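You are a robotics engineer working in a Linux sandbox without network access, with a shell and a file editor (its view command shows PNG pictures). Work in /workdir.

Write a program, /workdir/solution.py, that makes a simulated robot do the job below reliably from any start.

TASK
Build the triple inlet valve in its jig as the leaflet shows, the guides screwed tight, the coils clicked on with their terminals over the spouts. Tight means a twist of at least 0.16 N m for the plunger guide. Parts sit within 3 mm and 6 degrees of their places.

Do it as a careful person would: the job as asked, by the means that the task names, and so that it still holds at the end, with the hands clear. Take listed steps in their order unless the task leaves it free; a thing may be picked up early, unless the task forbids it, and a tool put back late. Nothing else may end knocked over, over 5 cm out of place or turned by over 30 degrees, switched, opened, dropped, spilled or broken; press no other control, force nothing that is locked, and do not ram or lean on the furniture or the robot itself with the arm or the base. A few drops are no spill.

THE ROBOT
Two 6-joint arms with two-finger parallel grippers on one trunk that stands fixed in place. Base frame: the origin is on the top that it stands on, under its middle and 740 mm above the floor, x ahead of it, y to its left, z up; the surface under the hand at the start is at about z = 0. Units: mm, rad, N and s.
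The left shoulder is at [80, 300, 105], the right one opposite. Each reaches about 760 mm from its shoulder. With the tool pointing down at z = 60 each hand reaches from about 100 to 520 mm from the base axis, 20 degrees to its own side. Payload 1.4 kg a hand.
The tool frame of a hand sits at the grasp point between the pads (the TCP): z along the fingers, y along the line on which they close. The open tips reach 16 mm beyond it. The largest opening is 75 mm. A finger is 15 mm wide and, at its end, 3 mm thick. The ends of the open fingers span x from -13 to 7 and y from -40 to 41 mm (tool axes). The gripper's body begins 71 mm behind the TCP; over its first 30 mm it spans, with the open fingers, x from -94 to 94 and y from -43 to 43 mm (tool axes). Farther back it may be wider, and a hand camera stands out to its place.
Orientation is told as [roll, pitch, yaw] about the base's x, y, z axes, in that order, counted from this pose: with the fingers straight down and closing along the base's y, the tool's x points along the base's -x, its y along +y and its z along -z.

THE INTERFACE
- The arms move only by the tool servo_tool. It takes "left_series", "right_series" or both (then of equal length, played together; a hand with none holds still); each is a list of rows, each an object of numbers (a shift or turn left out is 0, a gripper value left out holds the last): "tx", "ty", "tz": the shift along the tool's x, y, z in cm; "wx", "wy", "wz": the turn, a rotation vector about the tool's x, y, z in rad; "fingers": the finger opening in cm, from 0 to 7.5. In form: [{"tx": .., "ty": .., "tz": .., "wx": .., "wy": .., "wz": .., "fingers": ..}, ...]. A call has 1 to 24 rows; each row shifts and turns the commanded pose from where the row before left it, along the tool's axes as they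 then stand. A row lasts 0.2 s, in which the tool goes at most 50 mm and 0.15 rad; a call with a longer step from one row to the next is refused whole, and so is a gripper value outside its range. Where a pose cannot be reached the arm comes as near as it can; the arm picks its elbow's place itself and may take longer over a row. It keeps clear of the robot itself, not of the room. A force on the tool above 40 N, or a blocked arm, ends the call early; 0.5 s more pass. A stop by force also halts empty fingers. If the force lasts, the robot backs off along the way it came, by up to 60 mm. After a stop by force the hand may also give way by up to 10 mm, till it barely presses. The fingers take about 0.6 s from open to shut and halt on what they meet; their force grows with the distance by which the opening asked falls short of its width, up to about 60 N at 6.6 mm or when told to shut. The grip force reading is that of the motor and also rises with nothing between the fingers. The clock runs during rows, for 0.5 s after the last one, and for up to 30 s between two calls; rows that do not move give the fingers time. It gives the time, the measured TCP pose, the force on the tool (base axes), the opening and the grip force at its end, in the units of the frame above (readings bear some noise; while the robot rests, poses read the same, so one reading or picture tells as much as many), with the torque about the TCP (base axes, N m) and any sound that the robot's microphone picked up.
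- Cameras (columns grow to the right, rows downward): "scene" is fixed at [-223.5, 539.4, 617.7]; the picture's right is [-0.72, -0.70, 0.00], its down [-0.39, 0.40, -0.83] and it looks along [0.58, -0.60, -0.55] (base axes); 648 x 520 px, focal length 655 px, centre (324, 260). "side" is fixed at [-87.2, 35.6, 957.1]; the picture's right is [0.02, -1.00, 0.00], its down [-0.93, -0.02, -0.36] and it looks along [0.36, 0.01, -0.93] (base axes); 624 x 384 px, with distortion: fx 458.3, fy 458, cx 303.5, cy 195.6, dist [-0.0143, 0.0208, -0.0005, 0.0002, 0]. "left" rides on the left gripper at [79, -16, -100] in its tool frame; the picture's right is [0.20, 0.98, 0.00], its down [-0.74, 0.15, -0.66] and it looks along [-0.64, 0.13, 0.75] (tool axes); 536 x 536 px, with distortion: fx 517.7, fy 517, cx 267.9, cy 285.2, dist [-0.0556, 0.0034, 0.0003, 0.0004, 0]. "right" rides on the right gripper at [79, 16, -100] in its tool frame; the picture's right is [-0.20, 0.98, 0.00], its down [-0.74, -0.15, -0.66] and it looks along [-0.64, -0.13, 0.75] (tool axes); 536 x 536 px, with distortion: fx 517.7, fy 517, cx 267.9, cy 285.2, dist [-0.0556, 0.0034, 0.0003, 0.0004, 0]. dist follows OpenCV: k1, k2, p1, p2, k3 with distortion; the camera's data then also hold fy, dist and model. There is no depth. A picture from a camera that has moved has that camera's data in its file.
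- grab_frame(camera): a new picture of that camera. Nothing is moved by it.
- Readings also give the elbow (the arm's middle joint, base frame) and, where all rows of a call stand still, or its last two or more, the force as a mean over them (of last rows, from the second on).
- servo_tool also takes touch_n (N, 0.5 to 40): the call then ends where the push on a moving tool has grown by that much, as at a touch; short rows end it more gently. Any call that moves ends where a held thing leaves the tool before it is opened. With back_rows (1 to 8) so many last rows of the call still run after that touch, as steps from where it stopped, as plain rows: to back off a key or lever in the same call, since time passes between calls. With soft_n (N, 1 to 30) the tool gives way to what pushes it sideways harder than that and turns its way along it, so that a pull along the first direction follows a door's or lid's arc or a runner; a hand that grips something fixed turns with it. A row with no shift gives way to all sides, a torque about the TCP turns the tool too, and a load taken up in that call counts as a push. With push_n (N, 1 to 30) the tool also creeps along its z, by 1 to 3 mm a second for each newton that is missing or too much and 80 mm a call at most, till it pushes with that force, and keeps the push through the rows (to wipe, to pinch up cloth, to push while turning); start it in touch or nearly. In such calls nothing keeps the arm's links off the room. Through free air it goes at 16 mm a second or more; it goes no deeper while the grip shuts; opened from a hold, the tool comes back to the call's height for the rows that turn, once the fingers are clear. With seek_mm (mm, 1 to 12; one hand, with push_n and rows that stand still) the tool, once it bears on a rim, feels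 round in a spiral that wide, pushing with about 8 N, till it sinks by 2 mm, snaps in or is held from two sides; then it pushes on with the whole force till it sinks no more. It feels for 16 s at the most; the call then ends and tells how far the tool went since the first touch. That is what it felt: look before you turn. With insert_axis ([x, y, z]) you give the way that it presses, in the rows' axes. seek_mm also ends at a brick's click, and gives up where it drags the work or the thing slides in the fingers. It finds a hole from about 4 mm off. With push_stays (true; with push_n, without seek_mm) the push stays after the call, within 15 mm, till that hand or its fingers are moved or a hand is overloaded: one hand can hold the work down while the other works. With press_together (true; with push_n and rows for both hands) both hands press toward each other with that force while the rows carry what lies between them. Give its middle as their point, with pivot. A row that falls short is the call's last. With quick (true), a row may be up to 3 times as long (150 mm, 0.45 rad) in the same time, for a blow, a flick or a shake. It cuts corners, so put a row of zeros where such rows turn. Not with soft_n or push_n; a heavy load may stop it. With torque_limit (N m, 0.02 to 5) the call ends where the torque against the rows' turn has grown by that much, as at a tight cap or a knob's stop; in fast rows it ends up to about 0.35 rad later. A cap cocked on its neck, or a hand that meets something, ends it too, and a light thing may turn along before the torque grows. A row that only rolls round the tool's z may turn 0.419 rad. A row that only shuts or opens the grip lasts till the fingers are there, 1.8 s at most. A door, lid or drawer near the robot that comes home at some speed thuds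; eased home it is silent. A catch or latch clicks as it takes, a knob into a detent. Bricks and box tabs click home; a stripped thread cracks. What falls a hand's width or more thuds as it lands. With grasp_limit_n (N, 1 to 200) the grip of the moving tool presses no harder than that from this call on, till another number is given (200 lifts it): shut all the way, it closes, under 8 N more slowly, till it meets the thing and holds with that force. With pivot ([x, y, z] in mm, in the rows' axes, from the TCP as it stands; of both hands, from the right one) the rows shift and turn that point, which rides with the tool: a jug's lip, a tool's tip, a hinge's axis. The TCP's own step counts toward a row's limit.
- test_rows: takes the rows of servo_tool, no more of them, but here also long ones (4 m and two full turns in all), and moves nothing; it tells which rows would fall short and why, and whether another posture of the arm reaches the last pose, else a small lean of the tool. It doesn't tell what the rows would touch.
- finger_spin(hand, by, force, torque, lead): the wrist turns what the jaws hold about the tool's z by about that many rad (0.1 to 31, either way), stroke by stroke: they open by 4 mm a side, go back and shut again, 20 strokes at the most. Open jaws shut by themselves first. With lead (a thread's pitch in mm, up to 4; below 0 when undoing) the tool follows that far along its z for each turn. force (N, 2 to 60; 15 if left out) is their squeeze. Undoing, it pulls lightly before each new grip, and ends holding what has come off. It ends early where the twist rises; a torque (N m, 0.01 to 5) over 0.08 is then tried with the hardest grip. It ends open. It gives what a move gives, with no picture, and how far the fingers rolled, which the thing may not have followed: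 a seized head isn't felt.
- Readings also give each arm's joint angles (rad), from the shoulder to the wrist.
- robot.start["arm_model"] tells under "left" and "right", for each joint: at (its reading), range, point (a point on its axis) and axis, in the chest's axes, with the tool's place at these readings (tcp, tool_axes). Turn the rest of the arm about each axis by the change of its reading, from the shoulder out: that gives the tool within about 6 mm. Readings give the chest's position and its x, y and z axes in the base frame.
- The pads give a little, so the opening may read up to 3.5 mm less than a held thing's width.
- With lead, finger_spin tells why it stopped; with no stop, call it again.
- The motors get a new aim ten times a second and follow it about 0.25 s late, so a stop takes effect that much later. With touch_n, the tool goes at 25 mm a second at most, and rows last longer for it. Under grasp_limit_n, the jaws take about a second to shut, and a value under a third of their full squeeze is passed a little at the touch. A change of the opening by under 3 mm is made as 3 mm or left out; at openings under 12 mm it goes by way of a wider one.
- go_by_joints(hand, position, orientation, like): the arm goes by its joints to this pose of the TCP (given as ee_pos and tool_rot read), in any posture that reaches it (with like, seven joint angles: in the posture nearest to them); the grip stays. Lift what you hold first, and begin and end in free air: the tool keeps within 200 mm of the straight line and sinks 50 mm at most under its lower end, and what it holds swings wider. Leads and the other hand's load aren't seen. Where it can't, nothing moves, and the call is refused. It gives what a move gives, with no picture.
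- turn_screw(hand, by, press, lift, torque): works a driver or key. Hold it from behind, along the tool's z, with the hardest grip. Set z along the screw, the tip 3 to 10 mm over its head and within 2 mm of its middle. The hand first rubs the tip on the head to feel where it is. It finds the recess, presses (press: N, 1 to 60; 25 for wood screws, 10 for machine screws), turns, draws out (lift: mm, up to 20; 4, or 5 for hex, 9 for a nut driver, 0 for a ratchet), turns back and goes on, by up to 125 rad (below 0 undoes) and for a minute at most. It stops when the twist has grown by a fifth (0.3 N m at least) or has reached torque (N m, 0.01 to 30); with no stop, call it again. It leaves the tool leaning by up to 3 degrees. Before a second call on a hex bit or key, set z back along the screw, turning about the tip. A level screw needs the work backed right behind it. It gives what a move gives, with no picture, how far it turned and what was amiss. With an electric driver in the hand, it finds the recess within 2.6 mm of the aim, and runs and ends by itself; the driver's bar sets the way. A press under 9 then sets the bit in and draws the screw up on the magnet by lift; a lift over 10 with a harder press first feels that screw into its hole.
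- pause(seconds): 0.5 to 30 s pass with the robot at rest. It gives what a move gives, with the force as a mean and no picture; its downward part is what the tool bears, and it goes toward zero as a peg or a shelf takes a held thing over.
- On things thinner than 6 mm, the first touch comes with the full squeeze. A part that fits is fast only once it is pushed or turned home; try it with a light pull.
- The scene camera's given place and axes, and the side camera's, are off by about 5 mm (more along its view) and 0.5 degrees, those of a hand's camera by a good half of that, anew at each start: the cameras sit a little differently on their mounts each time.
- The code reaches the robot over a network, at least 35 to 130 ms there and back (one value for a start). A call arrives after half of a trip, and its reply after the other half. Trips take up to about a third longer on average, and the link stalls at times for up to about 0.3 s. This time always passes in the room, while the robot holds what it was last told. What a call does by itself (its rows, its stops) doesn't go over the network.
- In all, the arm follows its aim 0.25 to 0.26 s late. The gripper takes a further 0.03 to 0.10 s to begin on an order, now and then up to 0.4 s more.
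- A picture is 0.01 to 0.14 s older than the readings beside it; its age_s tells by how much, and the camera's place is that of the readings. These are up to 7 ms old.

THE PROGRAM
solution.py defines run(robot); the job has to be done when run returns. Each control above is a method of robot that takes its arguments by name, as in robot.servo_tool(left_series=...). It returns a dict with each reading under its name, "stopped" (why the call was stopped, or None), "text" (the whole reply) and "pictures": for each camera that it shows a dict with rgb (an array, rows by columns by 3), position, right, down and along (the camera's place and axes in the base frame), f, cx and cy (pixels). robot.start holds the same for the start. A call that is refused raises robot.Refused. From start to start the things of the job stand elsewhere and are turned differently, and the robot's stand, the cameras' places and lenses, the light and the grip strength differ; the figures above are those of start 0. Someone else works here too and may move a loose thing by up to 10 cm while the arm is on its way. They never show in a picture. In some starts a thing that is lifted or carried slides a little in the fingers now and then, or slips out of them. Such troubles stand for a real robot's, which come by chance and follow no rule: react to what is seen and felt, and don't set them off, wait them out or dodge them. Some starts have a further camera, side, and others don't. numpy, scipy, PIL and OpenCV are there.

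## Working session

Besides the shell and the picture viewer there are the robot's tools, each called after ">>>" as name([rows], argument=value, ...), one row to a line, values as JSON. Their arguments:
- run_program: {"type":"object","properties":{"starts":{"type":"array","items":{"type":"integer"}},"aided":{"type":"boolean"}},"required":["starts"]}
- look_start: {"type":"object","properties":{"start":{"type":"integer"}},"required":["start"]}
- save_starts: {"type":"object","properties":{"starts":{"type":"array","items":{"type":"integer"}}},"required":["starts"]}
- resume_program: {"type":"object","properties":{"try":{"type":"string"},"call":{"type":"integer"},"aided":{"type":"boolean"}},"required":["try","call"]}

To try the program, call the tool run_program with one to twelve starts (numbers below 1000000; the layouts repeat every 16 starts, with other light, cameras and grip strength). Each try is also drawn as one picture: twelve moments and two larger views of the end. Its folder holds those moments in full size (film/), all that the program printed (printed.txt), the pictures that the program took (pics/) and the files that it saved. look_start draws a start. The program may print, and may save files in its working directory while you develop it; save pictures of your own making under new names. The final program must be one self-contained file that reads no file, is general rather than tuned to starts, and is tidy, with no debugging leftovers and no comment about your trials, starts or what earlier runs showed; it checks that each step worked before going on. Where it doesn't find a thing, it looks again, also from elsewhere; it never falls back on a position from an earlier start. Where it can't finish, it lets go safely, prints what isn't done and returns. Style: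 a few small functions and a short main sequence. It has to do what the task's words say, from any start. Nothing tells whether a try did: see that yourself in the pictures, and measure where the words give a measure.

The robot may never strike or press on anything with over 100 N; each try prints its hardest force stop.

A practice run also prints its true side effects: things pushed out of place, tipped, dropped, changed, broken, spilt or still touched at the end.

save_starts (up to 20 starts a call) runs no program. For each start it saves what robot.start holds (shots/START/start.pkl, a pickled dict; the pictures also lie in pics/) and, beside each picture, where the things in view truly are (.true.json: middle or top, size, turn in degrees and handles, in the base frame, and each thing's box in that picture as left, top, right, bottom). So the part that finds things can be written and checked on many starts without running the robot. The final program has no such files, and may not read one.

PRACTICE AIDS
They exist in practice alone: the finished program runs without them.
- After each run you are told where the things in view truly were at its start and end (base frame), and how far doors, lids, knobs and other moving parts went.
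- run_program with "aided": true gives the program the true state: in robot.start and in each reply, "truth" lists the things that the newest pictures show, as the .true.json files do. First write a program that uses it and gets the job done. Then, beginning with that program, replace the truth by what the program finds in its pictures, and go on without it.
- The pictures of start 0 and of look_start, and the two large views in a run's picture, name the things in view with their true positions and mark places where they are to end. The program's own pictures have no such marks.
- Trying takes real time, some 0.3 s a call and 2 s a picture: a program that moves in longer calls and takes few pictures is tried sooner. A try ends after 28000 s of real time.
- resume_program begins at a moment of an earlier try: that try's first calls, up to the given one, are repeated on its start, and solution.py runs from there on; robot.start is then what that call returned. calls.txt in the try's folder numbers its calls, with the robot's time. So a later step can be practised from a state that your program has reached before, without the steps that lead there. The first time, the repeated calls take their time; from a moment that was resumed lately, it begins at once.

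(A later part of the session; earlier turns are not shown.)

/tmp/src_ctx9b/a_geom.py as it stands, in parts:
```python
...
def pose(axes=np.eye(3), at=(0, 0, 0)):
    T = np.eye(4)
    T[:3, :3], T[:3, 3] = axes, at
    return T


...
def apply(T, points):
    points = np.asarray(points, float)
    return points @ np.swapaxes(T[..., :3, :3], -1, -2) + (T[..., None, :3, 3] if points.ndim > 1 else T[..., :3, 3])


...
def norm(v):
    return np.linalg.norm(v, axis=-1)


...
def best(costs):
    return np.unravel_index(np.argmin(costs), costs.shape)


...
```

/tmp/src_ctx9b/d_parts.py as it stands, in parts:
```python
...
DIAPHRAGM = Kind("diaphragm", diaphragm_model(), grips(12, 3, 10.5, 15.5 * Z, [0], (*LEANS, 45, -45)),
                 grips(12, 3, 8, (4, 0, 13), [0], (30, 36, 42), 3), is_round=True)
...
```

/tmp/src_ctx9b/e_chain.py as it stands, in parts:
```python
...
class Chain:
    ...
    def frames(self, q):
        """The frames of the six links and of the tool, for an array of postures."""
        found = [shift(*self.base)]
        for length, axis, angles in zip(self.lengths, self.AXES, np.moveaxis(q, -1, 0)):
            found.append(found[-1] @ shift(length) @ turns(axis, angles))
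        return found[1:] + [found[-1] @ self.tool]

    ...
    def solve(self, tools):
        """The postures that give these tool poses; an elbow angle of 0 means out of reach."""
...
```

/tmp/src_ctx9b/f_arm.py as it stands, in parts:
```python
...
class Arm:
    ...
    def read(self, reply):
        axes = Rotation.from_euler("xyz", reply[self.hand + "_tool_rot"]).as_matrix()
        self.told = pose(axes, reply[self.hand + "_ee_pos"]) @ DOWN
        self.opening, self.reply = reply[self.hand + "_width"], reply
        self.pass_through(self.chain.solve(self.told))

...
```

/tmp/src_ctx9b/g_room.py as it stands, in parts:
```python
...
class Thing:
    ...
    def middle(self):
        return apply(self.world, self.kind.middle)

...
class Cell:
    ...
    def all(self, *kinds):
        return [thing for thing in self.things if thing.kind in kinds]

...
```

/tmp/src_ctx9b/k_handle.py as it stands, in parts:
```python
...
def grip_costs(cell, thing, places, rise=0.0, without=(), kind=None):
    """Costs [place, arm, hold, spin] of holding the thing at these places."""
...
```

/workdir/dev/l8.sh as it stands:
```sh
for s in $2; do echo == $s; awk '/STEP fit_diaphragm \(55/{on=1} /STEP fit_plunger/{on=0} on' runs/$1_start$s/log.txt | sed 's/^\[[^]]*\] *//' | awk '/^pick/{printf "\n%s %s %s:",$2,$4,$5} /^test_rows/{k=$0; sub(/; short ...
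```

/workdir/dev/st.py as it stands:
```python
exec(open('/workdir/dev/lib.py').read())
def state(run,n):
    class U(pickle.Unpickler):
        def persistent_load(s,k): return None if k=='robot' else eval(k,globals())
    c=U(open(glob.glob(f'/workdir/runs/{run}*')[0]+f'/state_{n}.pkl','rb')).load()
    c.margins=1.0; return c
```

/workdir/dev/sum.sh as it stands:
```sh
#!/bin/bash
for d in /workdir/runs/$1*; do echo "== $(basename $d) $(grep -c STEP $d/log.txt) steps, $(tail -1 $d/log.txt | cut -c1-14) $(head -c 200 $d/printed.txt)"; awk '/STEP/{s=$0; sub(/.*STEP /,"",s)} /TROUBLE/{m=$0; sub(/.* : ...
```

>>> run_program(starts=[377,378,379,380,381,382,383,384,385,386,387,440])

```text
start 377: the program ran to its end; ended at 1658 s after 846 calls; force stops 0; side effects: none; picture: runs/046_start377/film.png
truly, at the start (base frame, mm): valve body middle [456.0, 186.0, 17.0], turned -20.0 degrees; diaphragm middle [199.0, 27.0, 10.0], turned -116.0 degrees; diaphragm middle [383.0, -58.0, 10.0], turned 122.0 degrees; plunger middle [315.0, -165.0, 20.0], turned -90.0 degrees; diaphragm middle [418.0, 9.0, 10.0], turned -103.0 degrees; plunger guide middle [262.0, -380.0, 14.0], turned -96.0 degrees; coil middle [76.0, -64.0, 12.0], turned -6.0 degrees; plunger guide middle [439.0, -102.0, 14.0], turned -127.0 degrees; coil middle [179.0, -197.0, 12.0], turned 88.0 degrees; plunger guide middle [377.0, -281.0, 14.0], turned 129.0 degrees; coil middle [465.0, -164.0, 12.0], turned 1.0 degrees; leaflet middle [646.0, -111.0, 133.0], turned -97.0 degrees
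truly, at the end (base frame, mm): valve body middle [304.0, 0.0, 25.0], turned -90.0 degrees; diaphragm middle [305.0, 0.0, 44.0], turned 169.0 degrees; diaphragm middle [306.0, 55.0, 44.0], turned 87.0 degrees; diaphragm middle [304.0, -55.0, 44.0], turned -115.0 degrees; plunger guide middle [306.0, 55.0, 60.0], turned -147.0 degrees; coil middle [299.0, 55.0, 71.0], turned -90.0 degrees; plunger guide middle [305.0, 0.0, 60.0], turned -43.0 degrees; coil middle [298.0, -55.0, 71.0], turned -90.0 degrees; plunger guide middle [305.0, -55.0, 60.0], turned -54.0 degrees; coil middle [299.0, 0.0, 71.0], turned -90.0 degrees

start 378: the program ran to its end; ended at 1592 s after 845 calls; force stops 0; side effects: none; picture: runs/046_start378/film.png
truly, at the start (base frame, mm): valve body middle [175.0, 102.0, 17.0], turned -165.0 degrees; diaphragm middle [176.0, -20.0, 10.0], turned 155.0 degrees; plunger middle [275.0, -265.0, 20.0], turned -90.0 degrees; diaphragm middle [227.0, 203.0, 10.0], turned -49.0 degrees; plunger middle [315.0, -265.0, 20.0], turned -90.0 degrees; diaphragm middle [365.0, 42.0, 10.0], turned 91.0 degrees; plunger middle [355.0, -265.0, 20.0], turned -90.0 degrees; plunger guide middle [441.0, -12.0, 14.0], turned 8.0 degrees; coil middle [397.0, -195.0, 12.0], turned 155.0 degrees; plunger guide middle [242.0, -143.0, 17.0], turned -48.0 degrees; coil middle [394.0, -361.0, 12.0], turned -23.0 degrees; plunger guide middle [177.0, -356.0, 14.0], turned 25.0 degrees; coil middle [251.0, -493.0, 12.0], turned -70.0 degrees; leaflet middle [661.0, -29.0, 133.0], turned -87.0 degrees
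truly, at the end (base frame, mm): valve body middle [303.0, -100.0, 25.0], turned -90.0 degrees; diaphragm middle [306.0, -45.0, 44.0], turned 135.0 degrees; diaphragm middle [305.0, -100.0, 44.0], turned 170.0 degrees; diaphragm middle [304.0, -154.0, 44.0], turned 48.0 degrees; plunger guide middle [305.0, -100.0, 60.0], turned 6.0 degrees; coil middle [299.0, -45.0, 71.0], turned -90.0 degrees; plunger guide middle [305.0, -45.0, 60.0], turned 173.0 degrees; coil middle [298.0, -100.0, 71.0], turned -91.0 degrees; plunger guide middle [304.0, -155.0, 60.0], turned -136.0 degrees; coil middle [298.0, -155.0, 71.0], turned -90.0 degrees

start 379: the program ran to its end; ended at 1600 s after 819 calls; force stops 0; side effects: none; picture: runs/046_start379/film.png
truly, at the start (base frame, mm): valve body middle [213.0, 186.0, 17.0], turned 142.0 degrees; diaphragm middle [249.0, 53.0, 10.0], turned 89.0 degrees; plunger middle [275.0, -265.0, 20.0], turned -90.0 degrees; diaphragm middle [192.0, 37.0, 10.0], turned -105.0 degrees; plunger middle [315.0, -265.0, 20.0], turned -90.0 degrees; diaphragm middle [374.0, 88.0, 10.0], turned 124.0 degrees; plunger middle [355.0, -265.0, 20.0], turned -90.0 degrees; plunger guide middle [253.0, -459.0, 14.0], turned 14.0 degrees; coil middle [424.0, -542.0, 12.0], turned 26.0 degrees; plunger guide middle [389.0, -58.0, 14.0], turned -171.0 degrees; coil middle [503.0, -325.0, 12.0], turned -110.0 degrees; plunger guide middle [449.0, -175.0, 14.0], turned -96.0 degrees; coil middle [342.0, -383.0, 12.0], turned -3.0 degrees; leaflet middle [642.0, 5.0, 133.0], turned -86.0 degrees
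truly, at the end (base frame, mm): valve body middle [304.0, -100.0, 25.0], turned -91.0 degrees; diaphragm middle [304.0, -100.0, 44.0], turned 94.0 degrees; diaphragm middle [304.0, -155.0, 44.0], turned -136.0 degrees; diaphragm middle [305.0, -46.0, 44.0], turned 6.0 degrees; plunger guide middle [305.0, -155.0, 60.0], turned 75.0 degrees; coil middle [298.0, -100.0, 71.0], turned -90.0 degrees; plunger guide middle [305.0, -100.0, 60.0], turned 142.0 degrees; coil middle [299.0, -45.0, 71.0], turned -90.0 degrees; plunger guide middle [306.0, -45.0, 60.0], turned -96.0 degrees; coil middle [298.0, -155.0, 71.0], turned -91.0 degrees

start 380: the program ran to its end; ended at 1638 s after 846 calls; force stops 0; side effects: none; picture: runs/046_start380/film.png
truly, at the start (base frame, mm): valve body middle [389.0, 187.0, 17.0], turned 88.0 degrees; diaphragm middle [185.0, -125.0, 10.0], turned -138.0 degrees; plunger middle [275.0, -265.0, 20.0], turned -90.0 degrees; diaphragm middle [417.0, 49.0, 10.0], turned 75.0 degrees; plunger middle [315.0, -265.0, 20.0], turned -90.0 degrees; diaphragm middle [393.0, -24.0, 10.0], turned 110.0 degrees; plunger middle [355.0, -265.0, 20.0], turned -90.0 degrees; plunger guide middle [268.0, -537.0, 14.0], turned 114.0 degrees; coil middle [436.0, -383.0, 12.0], turned 27.0 degrees; plunger guide middle [406.0, -171.0, 14.0], turned 161.0 degrees; coil middle [308.0, -485.0, 12.0], turned -75.0 degrees; plunger guide middle [189.0, -251.0, 14.0], turned -91.0 degrees; coil middle [120.0, -465.0, 12.0], turned -116.0 degrees; leaflet middle [626.0, -30.0, 133.0], turned -100.0 degrees
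truly, at the end (base frame, mm): valve body middle [303.0, -101.0, 25.0], turned -90.0 degrees; diaphragm middle [304.0, -100.0, 44.0], turned -160.0 degrees; plunger middle [305.0, -46.0, 59.0], turned -62.0 degrees; diaphragm middle [305.0, -155.0, 44.0], turned 137.0 degrees; diaphragm middle [305.0, -46.0, 44.0], turned 156.0 degrees; plunger guide middle [304.0, -101.0, 60.0], turned -136.0 degrees; coil middle [298.0, -156.0, 71.0], turned -90.0 degrees; plunger guide middle [304.0, -156.0, 60.0], turned -166.0 degrees; coil middle [298.0, -101.0, 71.0], turned -90.0 degrees; plunger guide middle [305.0, -46.0, 60.0], turned 158.0 degrees; coil middle [298.0, -46.0, 71.0], turned -90.0 degrees

start 381: the program ran to its end; ended at 1865 s after 997 calls; force stops 0; side effects: none; picture: runs/046_start381/film.png
truly, at the start (base frame, mm): valve body middle [164.0, -84.0, 17.0], turned 139.0 degrees; diaphragm middle [306.0, 86.0, 10.0], turned -129.0 degrees; plunger middle [275.0, -215.0, 20.0], turned -90.0 degrees; diaphragm middle [379.0, 308.0, 10.0], turned -48.0 degrees; plunger middle [315.0, -215.0, 20.0], turned -90.0 degrees; diaphragm middle [459.0, -143.0, 10.0], turned 169.0 degrees; plunger middle [355.0, -215.0, 20.0], turned -90.0 degrees; plunger guide middle [575.0, -315.0, 14.0], turned -26.0 degrees; coil middle [458.0, -309.0, 12.0], turned 98.0 degrees; plunger guide middle [381.0, -69.0, 14.0], turned 156.0 degrees; coil middle [279.0, -284.0, 12.0], turned -90.0 degrees; plunger guide middle [307.0, -435.0, 14.0], turned 156.0 degrees; coil middle [453.0, -189.0, 12.0], turned -91.0 degrees; leaflet middle [618.0, -20.0, 133.0], turned -94.0 degrees
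truly, at the end (base frame, mm): valve body middle [303.0, -50.0, 25.0], turned -90.0 degrees; diaphragm middle [304.0, -105.0, 44.0], turned 155.0 degrees; diaphragm middle [305.0, -50.0, 44.0], turned -124.0 degrees; diaphragm middle [306.0, 5.0, 44.0], turned 173.0 degrees; plunger guide middle [305.0, 5.0, 60.0], turned -61.0 degrees; coil middle [298.0, -50.0, 71.0], turned -91.0 degrees; plunger guide middle [305.0, -50.0, 60.0], turned 164.0 degrees; coil middle [298.0, -105.0, 71.0], turned -91.0 degrees; plunger guide middle [304.0, -105.0, 60.0], turned 167.0 degrees; coil middle [298.0, 5.0, 71.0], turned -91.0 degrees

start 382: the program ran to its end; ended at 1535 s after 846 calls; force stops 0; side effects: none; picture: runs/046_start382/film.png
truly, at the start (base frame, mm): valve body middle [188.0, 391.0, 17.0], turned 11.0 degrees; diaphragm middle [375.0, 394.0, 10.0], turned -174.0 degrees; plunger middle [275.0, 35.0, 20.0], turned -90.0 degrees; diaphragm middle [222.0, 554.0, 10.0], turned 121.0 degrees; plunger middle [315.0, 35.0, 20.0], turned -90.0 degrees; diaphragm middle [316.0, 553.0, 10.0], turned 73.0 degrees; plunger middle [355.0, 35.0, 20.0], turned -90.0 degrees; plunger guide middle [81.0, 95.0, 14.0], turned 116.0 degrees; coil middle [200.0, 124.0, 12.0], turned -126.0 degrees; plunger guide middle [178.0, -16.0, 14.0], turned 154.0 degrees; coil middle [456.0, -55.0, 12.0], turned -175.0 degrees; plunger guide middle [98.0, -29.0, 14.0], turned -41.0 degrees; coil middle [320.0, -142.0, 12.0], turned 77.0 degrees; leaflet middle [554.0, 214.0, 133.0], turned -91.0 degrees
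truly, at the end (base frame, mm): valve body middle [304.0, 201.0, 25.0], turned -90.0 degrees; diaphragm middle [306.0, 146.0, 44.0], turned 134.0 degrees; plunger guide middle [305.0, 146.0, 60.0], turned 163.0 degrees; coil middle [298.0, 146.0, 71.0], turned -91.0 degrees; plunger guide middle [305.0, 201.0, 60.0], turned -125.0 degrees; coil middle [299.0, 256.0, 71.0], turned -91.0 degrees; plunger guide middle [306.0, 256.0, 60.0], turned 13.0 degrees; coil middle [299.0, 201.0, 71.0], turned -91.0 degrees; leaflet middle [554.0, 214.0, 133.0], turned -91.0 degrees

start 383: the program ran to its end; ended at 1780 s after 937 calls; force stops 0; side effects: none; picture: runs/046_start383/film.png
truly, at the start (base frame, mm): valve body middle [345.0, 313.0, 17.0], turned -78.0 degrees; diaphragm middle [455.0, 171.0, 10.0], turned 167.0 degrees; plunger middle [275.0, -165.0, 20.0], turned -90.0 degrees; diaphragm middle [512.0, 310.0, 10.0], turned 180.0 degrees; plunger middle [315.0, -165.0, 20.0], turned -90.0 degrees; diaphragm middle [444.0, -29.0, 10.0], turned -174.0 degrees; plunger guide middle [508.0, -277.0, 14.0], turned 140.0 degrees; coil middle [484.0, -112.0, 12.0], turned -170.0 degrees; plunger guide middle [361.0, -303.0, 14.0], turned -36.0 degrees; coil middle [242.0, -392.0, 12.0], turned 17.0 degrees; plunger guide middle [452.0, 92.0, 14.0], turned -62.0 degrees; coil middle [203.0, -254.0, 12.0], turned -65.0 degrees; leaflet middle [629.0, 52.0, 133.0], turned -91.0 degrees
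truly, at the end (base frame, mm): valve body middle [304.0, 1.0, 25.0], turned -90.0 degrees; diaphragm middle [306.0, 1.0, 44.0], turned 132.0 degrees; diaphragm middle [306.0, -54.0, 44.0], turned 72.0 degrees; diaphragm middle [305.0, 56.0, 44.0], turned -144.0 degrees; plunger guide middle [306.0, 56.0, 60.0], turned -25.0 degrees; coil middle [298.0, -54.0, 71.0], turned -90.0 degrees; plunger guide middle [305.0, -54.0, 60.0], turned 146.0 degrees; coil middle [299.0, 1.0, 71.0], turned -91.0 degrees; plunger guide middle [305.0, 1.0, 60.0], turned -30.0 degrees; coil middle [299.0, 56.0, 71.0], turned -90.0 degrees

start 384: the program ran to its end; ended at 1615 s after 872 calls; force stops 0; side effects: none; picture: runs/046_start384/film.png
truly, at the start (base frame, mm): valve body middle [411.0, 148.0, 17.0], turned 88.0 degrees; diaphragm middle [306.0, 261.0, 10.0], turned 57.0 degrees; plunger middle [225.0, -215.0, 20.0], turned -90.0 degrees; diaphragm middle [341.0, 316.0, 10.0], turned 179.0 degrees; plunger middle [265.0, -215.0, 20.0], turned -90.0 degrees; diaphragm middle [85.0, -32.0, 10.0], turned 27.0 degrees; plunger middle [305.0, -215.0, 20.0], turned -90.0 degrees; plunger guide middle [2.0, -111.0, 14.0], turned 14.0 degrees; coil middle [375.0, -294.0, 12.0], turned 89.0 degrees; plunger guide middle [343.0, 16.0, 14.0], turned -43.0 degrees; coil middle [105.0, -134.0, 12.0], turned -143.0 degrees; plunger guide middle [148.0, -72.0, 14.0], turned -95.0 degrees; coil middle [253.0, -328.0, 12.0], turned 144.0 degrees; leaflet middle [601.0, -79.0, 133.0], turned -91.0 degrees
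truly, at the end (base frame, mm): valve body middle [254.0, -51.0, 25.0], turned -90.0 degrees; diaphragm middle [255.0, -105.0, 44.0], turned 4.0 degrees; diaphragm middle [256.0, -51.0, 44.0], turned -154.0 degrees; diaphragm middle [256.0, 4.0, 44.0], turned 54.0 degrees; plunger guide middle [256.0, -51.0, 60.0], turned 63.0 degrees; coil middle [249.0, 4.0, 71.0], turned -90.0 degrees; plunger guide middle [256.0, 4.0, 60.0], turned -147.0 degrees; coil middle [249.0, -51.0, 71.0], turned -91.0 degrees; plunger guide middle [256.0, -106.0, 60.0], turned -62.0 degrees; coil middle [249.0, -105.0, 71.0], turned -92.0 degrees

start 385: the program ran to its end; ended at 1618 s after 881 calls; force stops 0; side effects: none; picture: runs/046_start385/film.png
truly, at the start (base frame, mm): valve body middle [213.0, 341.0, 17.0], turned 176.0 degrees; diaphragm middle [160.0, 54.0, 10.0], turned 157.0 degrees; plunger middle [225.0, -115.0, 20.0], turned -90.0 degrees; diaphragm middle [161.0, 191.0, 10.0], turned 148.0 degrees; plunger middle [265.0, -115.0, 20.0], turned -90.0 degrees; diaphragm middle [346.0, 209.0, 10.0], turned 108.0 degrees; plunger middle [305.0, -115.0, 20.0], turned -90.0 degrees; plunger guide middle [253.0, -305.0, 14.0], turned 159.0 degrees; coil middle [424.0, -236.0, 12.0], turned 140.0 degrees; plunger guide middle [358.0, -185.0, 14.0], turned -86.0 degrees; coil middle [380.0, -74.0, 12.0], turned -40.0 degrees; plunger guide middle [409.0, 20.0, 14.0], turned 10.0 degrees; coil middle [58.0, -123.0, 12.0], turned 149.0 degrees; leaflet middle [569.0, 158.0, 133.0], turned -82.0 degrees
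truly, at the end (base frame, mm): valve body middle [253.0, 50.0, 25.0], turned -90.0 degrees; diaphragm middle [255.0, 105.0, 44.0], turned 157.0 degrees; diaphragm middle [255.0, 50.0, 44.0], turned 134.0 degrees; diaphragm middle [255.0, -5.0, 44.0], turned 77.0 degrees; plunger guide middle [255.0, 50.0, 60.0], turned 152.0 degrees; coil middle [248.0, 50.0, 71.0], turned -90.0 degrees; plunger guide middle [255.0, 105.0, 60.0], turned -13.0 degrees; coil middle [248.0, -5.0, 71.0], turned -90.0 degrees; plunger guide middle [255.0, -5.0, 60.0], turned -63.0 degrees; coil middle [248.0, 105.0, 71.0], turned -91.0 degrees

start 386: the program ran to its end; ended at 1459 s after 738 calls; force stops 0; side effects: none; picture: runs/046_start386/film.png
truly, at the start (base frame, mm): valve body middle [423.0, 353.0, 17.0], turned -105.0 degrees; diaphragm middle [283.0, 233.0, 10.0], turned 108.0 degrees; diaphragm middle [403.0, 176.0, 10.0], turned 159.0 degrees; diaphragm middle [96.0, 35.0, 10.0], turned -30.0 degrees; plunger guide middle [376.0, -94.0, 14.0], turned 155.0 degrees; coil middle [148.0, -60.0, 12.0], turned -132.0 degrees; plunger guide middle [182.0, 97.0, 14.0], turned 102.0 degrees; coil middle [36.0, -130.0, 12.0], turned -119.0 degrees; plunger guide middle [348.0, -340.0, 14.0], turned 142.0 degrees; coil middle [456.0, -48.0, 12.0], turned -155.0 degrees; leaflet middle [619.0, 65.0, 133.0], turned -91.0 degrees
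truly, at the end (base frame, mm): valve body middle [253.0, 51.0, 25.0], turned -90.0 degrees; diaphragm middle [255.0, 106.0, 44.0], turned 91.0 degrees; diaphragm middle [255.0, 51.0, 44.0], turned 131.0 degrees; diaphragm middle [254.0, -4.0, 44.0], turned -35.0 degrees; plunger guide middle [255.0, 51.0, 60.0], turned -140.0 degrees; coil middle [248.0, -4.0, 71.0], turned -90.0 degrees; plunger guide middle [255.0, 106.0, 60.0], turned 57.0 degrees; coil middle [248.0, 106.0, 71.0], turned -91.0 degrees; plunger guide middle [255.0, -4.0, 60.0], turned -89.0 degrees; coil middle [248.0, 51.0, 71.0], turned -90.0 degrees

start 387: the program ran to its end; ended at 1507 s after 816 calls; force stops 0; side effects: none; picture: runs/046_start387/film.png
truly, at the start (base frame, mm): valve body middle [213.0, 322.0, 17.0], turned -136.0 degrees; diaphragm middle [413.0, 40.0, 10.0], turned 57.0 degrees; diaphragm middle [429.0, -25.0, 10.0], turned 20.0 degrees; diaphragm middle [344.0, 202.0, 10.0], turned -14.0 degrees; plunger middle [355.0, -265.0, 20.0], turned -90.0 degrees; plunger guide middle [184.0, -193.0, 14.0], turned -146.0 degrees; coil middle [258.0, -346.0, 12.0], turned -125.0 degrees; plunger guide middle [210.0, 14.0, 14.0], turned -159.0 degrees; coil middle [476.0, -351.0, 12.0], turned -16.0 degrees; plunger guide middle [443.0, -500.0, 14.0], turned 111.0 degrees; coil middle [422.0, -102.0, 12.0], turned -100.0 degrees; leaflet middle [623.0, -166.0, 133.0], turned -86.0 degrees
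truly, at the end (base frame, mm): valve body middle [303.0, -100.0, 25.0], turned -91.0 degrees; diaphragm middle [304.0, -155.0, 44.0], turned -32.0 degrees; diaphragm middle [305.0, -100.0, 44.0], turned -54.0 degrees; diaphragm middle [306.0, -45.0, 44.0], turned -58.0 degrees; plunger guide middle [304.0, -155.0, 60.0], turned -131.0 degrees; coil middle [298.0, -100.0, 71.0], turned -91.0 degrees; plunger guide middle [305.0, -45.0, 60.0], turned 133.0 degrees; coil middle [298.0, -155.0, 71.0], turned -91.0 degrees; plunger guide middle [305.0, -100.0, 60.0], turned 147.0 degrees; coil middle [299.0, -45.0, 71.0], turned -90.0 degrees

start 440: the program ran to its end; ended at 1056 s after 1158 calls; force stops 0; side effects: none; picture: runs/046_start440/film.png
truly, at the start (base frame, mm): valve body middle [30.0, 473.0, 17.0], turned 152.0 degrees; diaphragm middle [316.0, 237.0, 10.0], turned 172.0 degrees; plunger middle [175.0, 35.0, 20.0], turned -90.0 degrees; diaphragm middle [5.0, 228.0, 10.0], turned 106.0 degrees; plunger middle [215.0, 35.0, 20.0], turned -90.0 degrees; diaphragm middle [302.0, 300.0, 10.0], turned 43.0 degrees; plunger middle [255.0, 35.0, 20.0], turned -90.0 degrees; plunger guide middle [457.0, -153.0, 14.0], turned -46.0 degrees; coil middle [113.0, -3.0, 12.0], turned -141.0 degrees; plunger guide middle [370.0, -190.0, 14.0], turned -49.0 degrees; coil middle [321.0, -31.0, 12.0], turned -39.0 degrees; plunger guide middle [134.0, -115.0, 14.0], turned -140.0 degrees; coil middle [316.0, 150.0, 12.0], turned 24.0 degrees; leaflet middle [466.0, 283.0, 133.0], turned -91.0 degrees
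truly, at the end (base frame, mm): valve body middle [203.0, 200.0, 25.0], turned -90.0 degrees; diaphragm middle [205.0, 200.0, 44.0], turned -143.0 degrees; plunger middle [175.0, 35.0, 20.0], turned -90.0 degrees; diaphragm middle [13.0, 227.0, 10.0], turned 104.0 degrees; plunger middle [215.0, 35.0, 20.0], turned -90.0 degrees; diaphragm middle [205.0, 145.0, 44.0], turned 68.0 degrees; plunger middle [255.0, 35.0, 20.0], turned -90.0 degrees; plunger guide middle [457.0, -153.0, 14.0], turned -46.0 degrees; coil middle [113.0, -3.0, 12.0], turned -141.0 degrees; plunger guide middle [370.0, -190.0, 14.0], turned -49.0 degrees; coil middle [321.0, -31.0, 12.0], turned -39.0 degrees; plunger guide middle [134.0, -115.0, 14.0], turned -140.0 degrees; coil middle [316.0, 150.0, 12.0], turned 24.0 degrees; leaflet middle [466.0, 283.0, 133.0], turned -91.0 degrees
Stopped, as the fingers did not close on the diaphragm. Not done: put in the left diaphragm; put in the right plunger; put in the middle plunger; put in the left plunger; set on the right guide; screw the right guide tight; set on the middle guide; screw the middle guide tight; set on the left guide; screw the left guide tight; click on the right coil; click on the middle coil; click on the left coil
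```

```bash
cd /workdir; dev/sum.sh 046 40 | grep -v "there is no free way\|cannot be seen" | cut -c1-150 | grep -v "^== .* 16 steps.*s\]  *$" | head -24; awk '/STEP fit_diaphragm \(55/{on=1} on' runs/046_start440/log.txt | grep -v "test_rows\|see jig\|free way\|free_hands\|find_parts\|fetch\|reach_for\|fingers 75\|fingers [12][0-9.]* ->" | awk '/ pick /{p=$0; next} {if(p){print p; p=""} print}' | cut -c1-125 | head -50
```

```text
[ 202   516s] fit_diaphragm (55.0,) :: the diaphragm is not where it was
[ 682  1925s] fit_coil (-55.0,) :: the coil is not where it was
[ 164   421s] fit_diaphragm (0.0,) :: the diaphragm is not where it was
[ 200   534s] fit_diaphragm (-55.0,) :: the diaphragm is no longer as it was gripped
[ 232   616s] fit_diaphragm (-55.0,) :: the diaphragm is no longer as it was gripped
[ 727  2033s] fit_coil (-55.0,) :: the coil is not where it was
[ 707  1904s] fit_coil (-55.0,) :: the coil is not where it was
[ 816  2177s] fit_coil (55.0,) >> servo_tool {} stopped in row 7 (left hand): the held thing left the tool; the commanded pose is now the measured one
[ 816  2177s] fit_coil (55.0,) :: the hand could not go where it should
== 046_start440 4 steps, [1158  1384s]  Stopped, as the fingers did not close on the diaphragm. Not done: put in the left diaphragm; put in the right 
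[ 512   778s] fit_diaphragm (55.0,) >> servo_tool {} None left hand out of reach, approached as far as the arm can: row 2 (row 2: the arm would meet t
[ 513   778s] fit_diaphragm (55.0,) :: the hand could not go where it should
[ 763  1025s] fit_diaphragm (55.0,) >> servo_tool {} None left hand out of reach, approached as far as the arm can: row 11 (row 11: the arm would meet
[ 764  1026s] fit_diaphragm (55.0,) :: the arm was stopped on its way
[ 220   509s] STEP fit_diaphragm (55.0,)
[ 220   509s] CHECKPOINT fit_diaphragm
[ 497   753s]  pick left diaphragm@[  4. 231.  10.]
[ 505   774s]      see diaphragm ok s=0.74  (-0.4 -1.0 0.4 -0.1 0.1 -0.0)
[ 508   776s]      glide [ -7. 231.  40.] err (-2.1 0.1 -0.6 0.2 0.3 0.2) F [-0.1, 0.7, 1.6]
[ 509   777s]      see diaphragm ok s=0.76  (-0.5 0.2 1.3 -0.1 0.1 0.0)
[ 510   777s]      settle (-2.0 0.0 -0.7 0.3 0.2 0.2) -> (-2.0 0.0 -0.7 0.3 0.2 0.2) 1
[ 512   778s]       >> servo_tool {} None left hand out of reach, approached as far as the arm can: row 2 (row 2: the arm wou
[ 736  1001s]  pick left diaphragm@[  4. 231.  10.]
[ 763  1025s]       >> servo_tool {} None left hand out of reach, approached as far as the arm can: row 11 (row 11: the arm w
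[1086  1312s]  pick left diaphragm@[  4. 231.  10.]
[1094  1328s]      see diaphragm ok s=0.78  (0.0 -0.1 1.4 -0.0 0.0 -0.0)
[1097  1329s]      glide [ -7. 231.  40.] err (-2.6 -1.1 1.2 -0.0 0.5 -0.2) F [0.2, 0.4, 2.1]
[1098  1331s]      see diaphragm ok s=0.74  (-0.2 0.3 0.5 -0.0 0.1 0.0)
[1105  1334s]      settle (-2.6 -1.4 1.1 -0.0 0.4 -0.2) -> (-2.1 -1.1 -0.2 0.3 -0.0 0.6) 7
[1107  1335s]      glide [ -7. 231.  26.] err (-1.2 -1.2 3.6 0.1 -0.5 -0.2) F [-1.4, -1.9, 4.7]
[1107  1335s]   close_on left diaphragm@[  4. 231.  10.]
[1108  1336s]      see diaphragm ok s=0.81  (-0.5 0.8 0.4 -0.0 -0.0 0.0)
[1124  1345s]      settle (-0.7 -2.0 3.8 0.2 -0.5 -0.2) -> (-0.4 -0.3 5.2 0.3 -1.1 0.1) 16
[1125  1347s]      fingers 0 -> 0.0 43.1 crept [0.17 0.06 0.91]
[1125  1347s]    !! TROUBLE in close_on : the fingers did not close on the diaphragm
[1125  1347s]   !! TROUBLE in pick : the fingers did not close on the diaphragm
[1158  1384s] END 244 MB
```

```bash
cd /workdir && bash dev/l8.sh 046 "440" 70 400 | awk 'NF>3{split("",c); for(i=4;i<=NF;i++) c[$i]++; m=""; b=0; for(k in c) if(k!="ok"&&c[k]>b){b=c[k];m=k}; printf "%s:%s ",substr($1,1,1),m}'; echo; cat > dev/t36.py <<'EOF'
exec(open('/workdir/dev/st.py').read())
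for run,n in (('046_start440',220),('043_start344',None),('043_start376',None),('043_start392',None),('043_start408',None),('043_start360',None),('043_start424',None)):
    if n is None: n=[int(l[1:5]) for l in open(f'/workdir/runs/{run}/log.txt') if 'STEP fit_diaphragm (55' in l][0]
    c=state(run,n); c.margins=0.1; t=min(c.all(DIAPHRAGM),key=lambda t:norm(t.middle-(5,228,10)))
    C=grip_costs(c,t,[t.pose])[0]; out=[]
    for side in (0,1):
        h,sp=best(C[side]); a=c.arms[side]; T=t.pose@t.kind.spins[sp]@t.kind.holds[h][1]; q=a.solve(T); R=a.chain.frames(q)[-1]
        out.append(f"{a.hand[0]} n={np.isfinite(C[side]).sum():2d} best {C[side].min():5.1f} h{h} sp{sp*15} read-true {(apply(R,16*Z)-apply(T,16*Z)).round()}")
    print(run[-3:],t.middle[:2].round(),*out)
EOF
python3 dev/t36.py
```

```text
l:24b l:24b r:17b l:17b l:16b r:22b l:19b r:22b l:16b l:18b l:18b r:17b l:16b r:12o l:18b l:SEE r:17b r:23b l:18b l:16b r:20b l:18b l:16b l:18b l:16b l:16b l:22b r:23b l:17b r:22b l:16b r:17b l:21b l:18b r:11o r:22b l:19b l:24b l:18b r:12o l:17b l:16b l:16b r:23b l:16b l:23b l:19b l:9b Traceback (most recent call last):
  File "/workdir/dev/t36.py", line 4, in <module>
    c=state(run,n); c.margins=0.1; t=min(c.all(DIAPHRAGM),key=lambda t:norm(t.middle-(5,228,10)))
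  File "<string>", line 5, in state
  File "<string>", line 4, in persistent_load
  File "<string>", line 1, in <module>
NameError: name 'LYING_GUIDE' is not defined
```

```bash
cd /workdir; ls; ls src; wc -l src/*; cat build.py
```

```text
build.py
dev
pics
runs
shots
solution.py
src
start0
a_geom.py
b_solid.py
c_view.py
d_parts.py
e_chain.py
f_arm.py
g_room.py
h_measure.py
i_survey.py
j_search.py
k_handle.py
l_task.py
m_main.py
  115 src/a_geom.py
  102 src/b_solid.py
  110 src/c_view.py
  144 src/d_parts.py
   57 src/e_chain.py
  212 src/f_arm.py
  250 src/g_room.py
  150 src/h_measure.py
  109 src/i_survey.py
  193 src/j_search.py
  148 src/k_handle.py
  139 src/l_task.py
  180 src/m_main.py
 1909 total
import sys,glob,base64,zlib
mods=sorted(glob.glob('/workdir/src/[a-z]_*.py'))
s='\n\n\n'.join(open(f).read().strip('\n') for f in mods)+'\n'
res='RESUME=None\n'
if sys.argv[1:]:
    a="    if score < (least or LEAST_SCORE"; assert s.count(a)==1
    s=s.replace(a,"    thing.fit = guess @ step(change), score, change, slack.max() > 2 * thing.stirs[0][0].max(), 0, screens\n"+a)
    a="    thing.put(at, spread(4, 4, 0.2, 0.2, 0.2, 3))"; assert s.count(a)==1
    s=s.replace(a,"    thing.fits = fits\n"+a)
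for t in sys.argv[1:]:
    if '@' in t:
        r,n=t.split('@'); d=glob.glob(f'/workdir/runs/{r}*')[0]
        res=f"RESUME=({base64.b64encode(zlib.compress(open(f'{d}/state_{n}.pkl','rb').read()))!r},{n})\n"
    else: s+='\n\n'+open(f'/workdir/dev/{t}.py').read()
if sys.argv[1:]: s+='\n'+res
open('/workdir/solution.py','w').write(s.rstrip('\n')+'\n')
compile(s,'solution.py','exec'); print(len(s.split('\n')),'lines')
```

```bash
cd /workdir; cat src/k_handle.py
```

```text
# ---------------------------------------------------------------- picking and placing

def opening_for(cell, grip):
    return grip.width + 6 + 9 * cell.margins


def rise_for(kind):
    """How far the hand has to rise from a grip for its fingers to clear the thing."""
    return kind.height - apply(kind.grips[0].holds[0], 16 * Z)[2] + 20


def grip_costs(cell, thing, places, rise=0.0, without=(), kind=None):
    """Costs [place, arm, hold, spin] of holding the thing at these places."""
    kind = kind or thing.kind
    spun, rise = np.array(places)[:, None, None] @ kind.spins, max(rise, rise_for(kind))
    return np.stack([np.concatenate([
        pose_costs(cell, arm, spun @ grip.holds[:, None], opening_for(cell, grip), rise, [thing, *without], grip.margin)
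        + grip.bother for grip in kind.grips], 1) for arm in cell.arms], 1)


def seat_costs(cell, thing, places, rise, without=(), kind=None):
    """Like grip_costs, where only the usual grip will do."""
    costs = grip_costs(cell, thing, places, rise, without, kind)
    costs[:, :, len((kind or thing.kind).grips[0].holds):] = np.inf
    return costs


def neighbours(cell, thing):
    """The large things next to a thing, which help to measure it."""
    return [t for t in cell.all(JIG, RACK, BODY) if t is not thing and norm(t.middle - thing.middle) < t.kind.size + 10]


def reach_for(cell, arm, thing, grip, hold):
    """Brings the open fingers down round a thing, to `hold` in the thing's frame."""
    kind, arm.grip = thing.kind, grip
    arm.set_fingers(opening_for(cell, grip))
    travel(cell, arm, arm.solve(shift(z=rise_for(kind)) @ thing.pose @ hold), rise_for(kind))
    for height in (rise_for(kind) - 14, 0):
        if not look(cell, arm, *neighbours(cell, thing), thing)[-1]:
            cell.lose(thing)
            raise Trouble("the " + kind.name + " is not where it was")
        if not height and cell.margins < 1:
            arm.settle(shift(z=rise_for(kind) - 14) @ thing.pose @ hold, 0.8, 2)
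        arm.glide(shift(z=height) @ thing.pose @ hold)


def is_gripping(arm):
    return arm.grip.width / 3 - 0.5 < arm.opening < arm.grip.width + 3


def close_on(cell, arm, thing, hold, within=0.9):
    """Shuts the fingers on a thing; once more if the hand has crept meanwhile."""
    opening = arm.opening
    for tries_left in (2, 1, 0):
        look(cell, arm, *neighbours(cell, thing), thing)
        arm.settle(thing.pose @ hold, within, within)
        arm.set_fingers(0, arm.grip.squeeze)
        if not is_gripping(arm):
            raise Trouble("the fingers did not close on the " + thing.kind.name)
        if not tries_left or abs((arm.tool - thing.pose @ hold)[2, 3]) < 2 * within:
            return
        arm.set_fingers(opening)


def put_in_hand(thing, held):
    thing.put(held, adjoint(inv(held)) @ spread(0.8, 0.3, 0.8, 1, 1.5, 2) @ adjoint(inv(held)).T)


def pick(cell, arm, thing, grip, hold):
    reach_for(cell, arm, thing, grip, hold)
    close_on(cell, arm, thing, hold)
    arm.load, thing.holder, thing.source = thing, arm, thing.pose
    put_in_hand(thing, step(as_step(inv(arm.tool) @ thing.pose @ hold) * (1, 0, 1, 0, 1, 0)) @ inv(hold))
    arm.glide(shift(z=rise_for(thing.kind)) @ arm.tool, 9)
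    check_hold(cell, arm)


def check_hold(cell, arm, *others):
    """Measures the held thing, and the others, in one picture."""
    if look(cell, arm, arm.load, *others)[0] is False or not is_gripping(arm):
        raise Trouble("the " + arm.load.kind.name + " is no longer as it was gripped")


def release(arm):
    """Opens the fingers a little; less so if they meet something, lest they take it along."""
    arm.set_fingers(arm.grip.width + 9)
    if arm.opening < arm.grip.width + 7:
        arm.set_fingers(arm.opening - 3.2)


def let_go(arm, at, cov, rise, kind=None):
    thing = arm.load
    release(arm)
    arm.load, thing.holder, thing.kind = None, None, kind or thing.kind
    thing.put(at, cov)
    arm.glide(shift(z=rise) @ arm.tool, 9)


def free_spots(cell, thing, count):
    """Some places on the table that lie well within reach and away from everything else."""
    spots = np.c_[cell.dice.uniform((110, -430), (430, 430), (600, 2)), np.full(600, 5.0)]
    reaches = np.array([norm(spots[:, :2] - arm.chain.base[:2]) for arm in cell.arms]).min(0)
    room = np.min([t.distance(spots) for t in cell.things if t is not thing] + [norm(spots) - 110], 0) - thing.kind.size
    good = np.argsort((50 - room).clip(0) + (abs(reaches - 300) - 90).clip(0), kind="stable")[:count]
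    return [shift(*spot[:2]) for spot in spots[good[room[good] > 15]]]


def around(spots, count):
    return [spot @ turn(Z * yaw) for spot in spots for yaw in np.arange(count) * 2 * np.pi / count]


def fetch(cell, thing, places, there):
    """Picks a thing up for one of the places, whose grip costs are `there`; returns arm, place and spin.

    Where no grip suits both ends, the thing is first moved to a spot from which one does."""
    kind = thing.kind
    for _ in range(4):
        here = grip_costs(cell, thing, [thing.pose])
        goals, ends, costs = places, there, here.min(-1) + there.min(-1)
        if costs.min() > there.min() + here.min() + 7 or np.isinf(costs.min()):
            spots = around(free_spots(cell, thing, 12), 1 if kind.is_round else 8)
            via = grip_costs(cell, thing, spots)
            onward = (via.min(-1) + there.min((0, -1))).min((1, 2), keepdims=True)
            relay = here.min(-1) + via.min(-1) + onward.clip(max=200) + 5
            if relay.min() < costs.min():
                goals, ends, costs = spots, via, relay
        if np.isinf(costs.min()):
            raise Unreachable("the " + kind.name + " cannot be gripped where it is")
        place, side, which = best(costs)
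        arm, start, (grip, hold) = cell.arms[side], kind.spins[here[0, side, which].argmin()], kind.holds[which]
        spin = kind.spins[ends[place, side, which].argmin()] @ inv(start)
        pick(cell, arm, thing, grip, start @ hold)
        if goals is places:
            return arm, place, spin
        set_down(cell, arm, goals[place] @ spin)
    raise Trouble("the " + kind.name + " cannot be brought to its place")


def set_down(cell, arm, place, kind=None, rests=None):
    """Puts the held thing on the table; it may come to rest otherwise than it is let go."""
    thing, rise = arm.load, rise_for(kind or arm.load.kind)
    travel(cell, arm, arm.solve(shift(z=rise) @ place @ inv(thing.pose)), rise)
    look(cell, arm, thing, *cell.all(JIG))
    arm.glide(shift(z=8) @ place @ inv(thing.pose))
    arm.glide(shift(z=-0.5) @ place @ inv(thing.pose), 4, free=False)
    let_go(arm, place if rests is None else rests, spread(4, 4, 0.2, 0.2, 0.2, 4), rise, kind)
```

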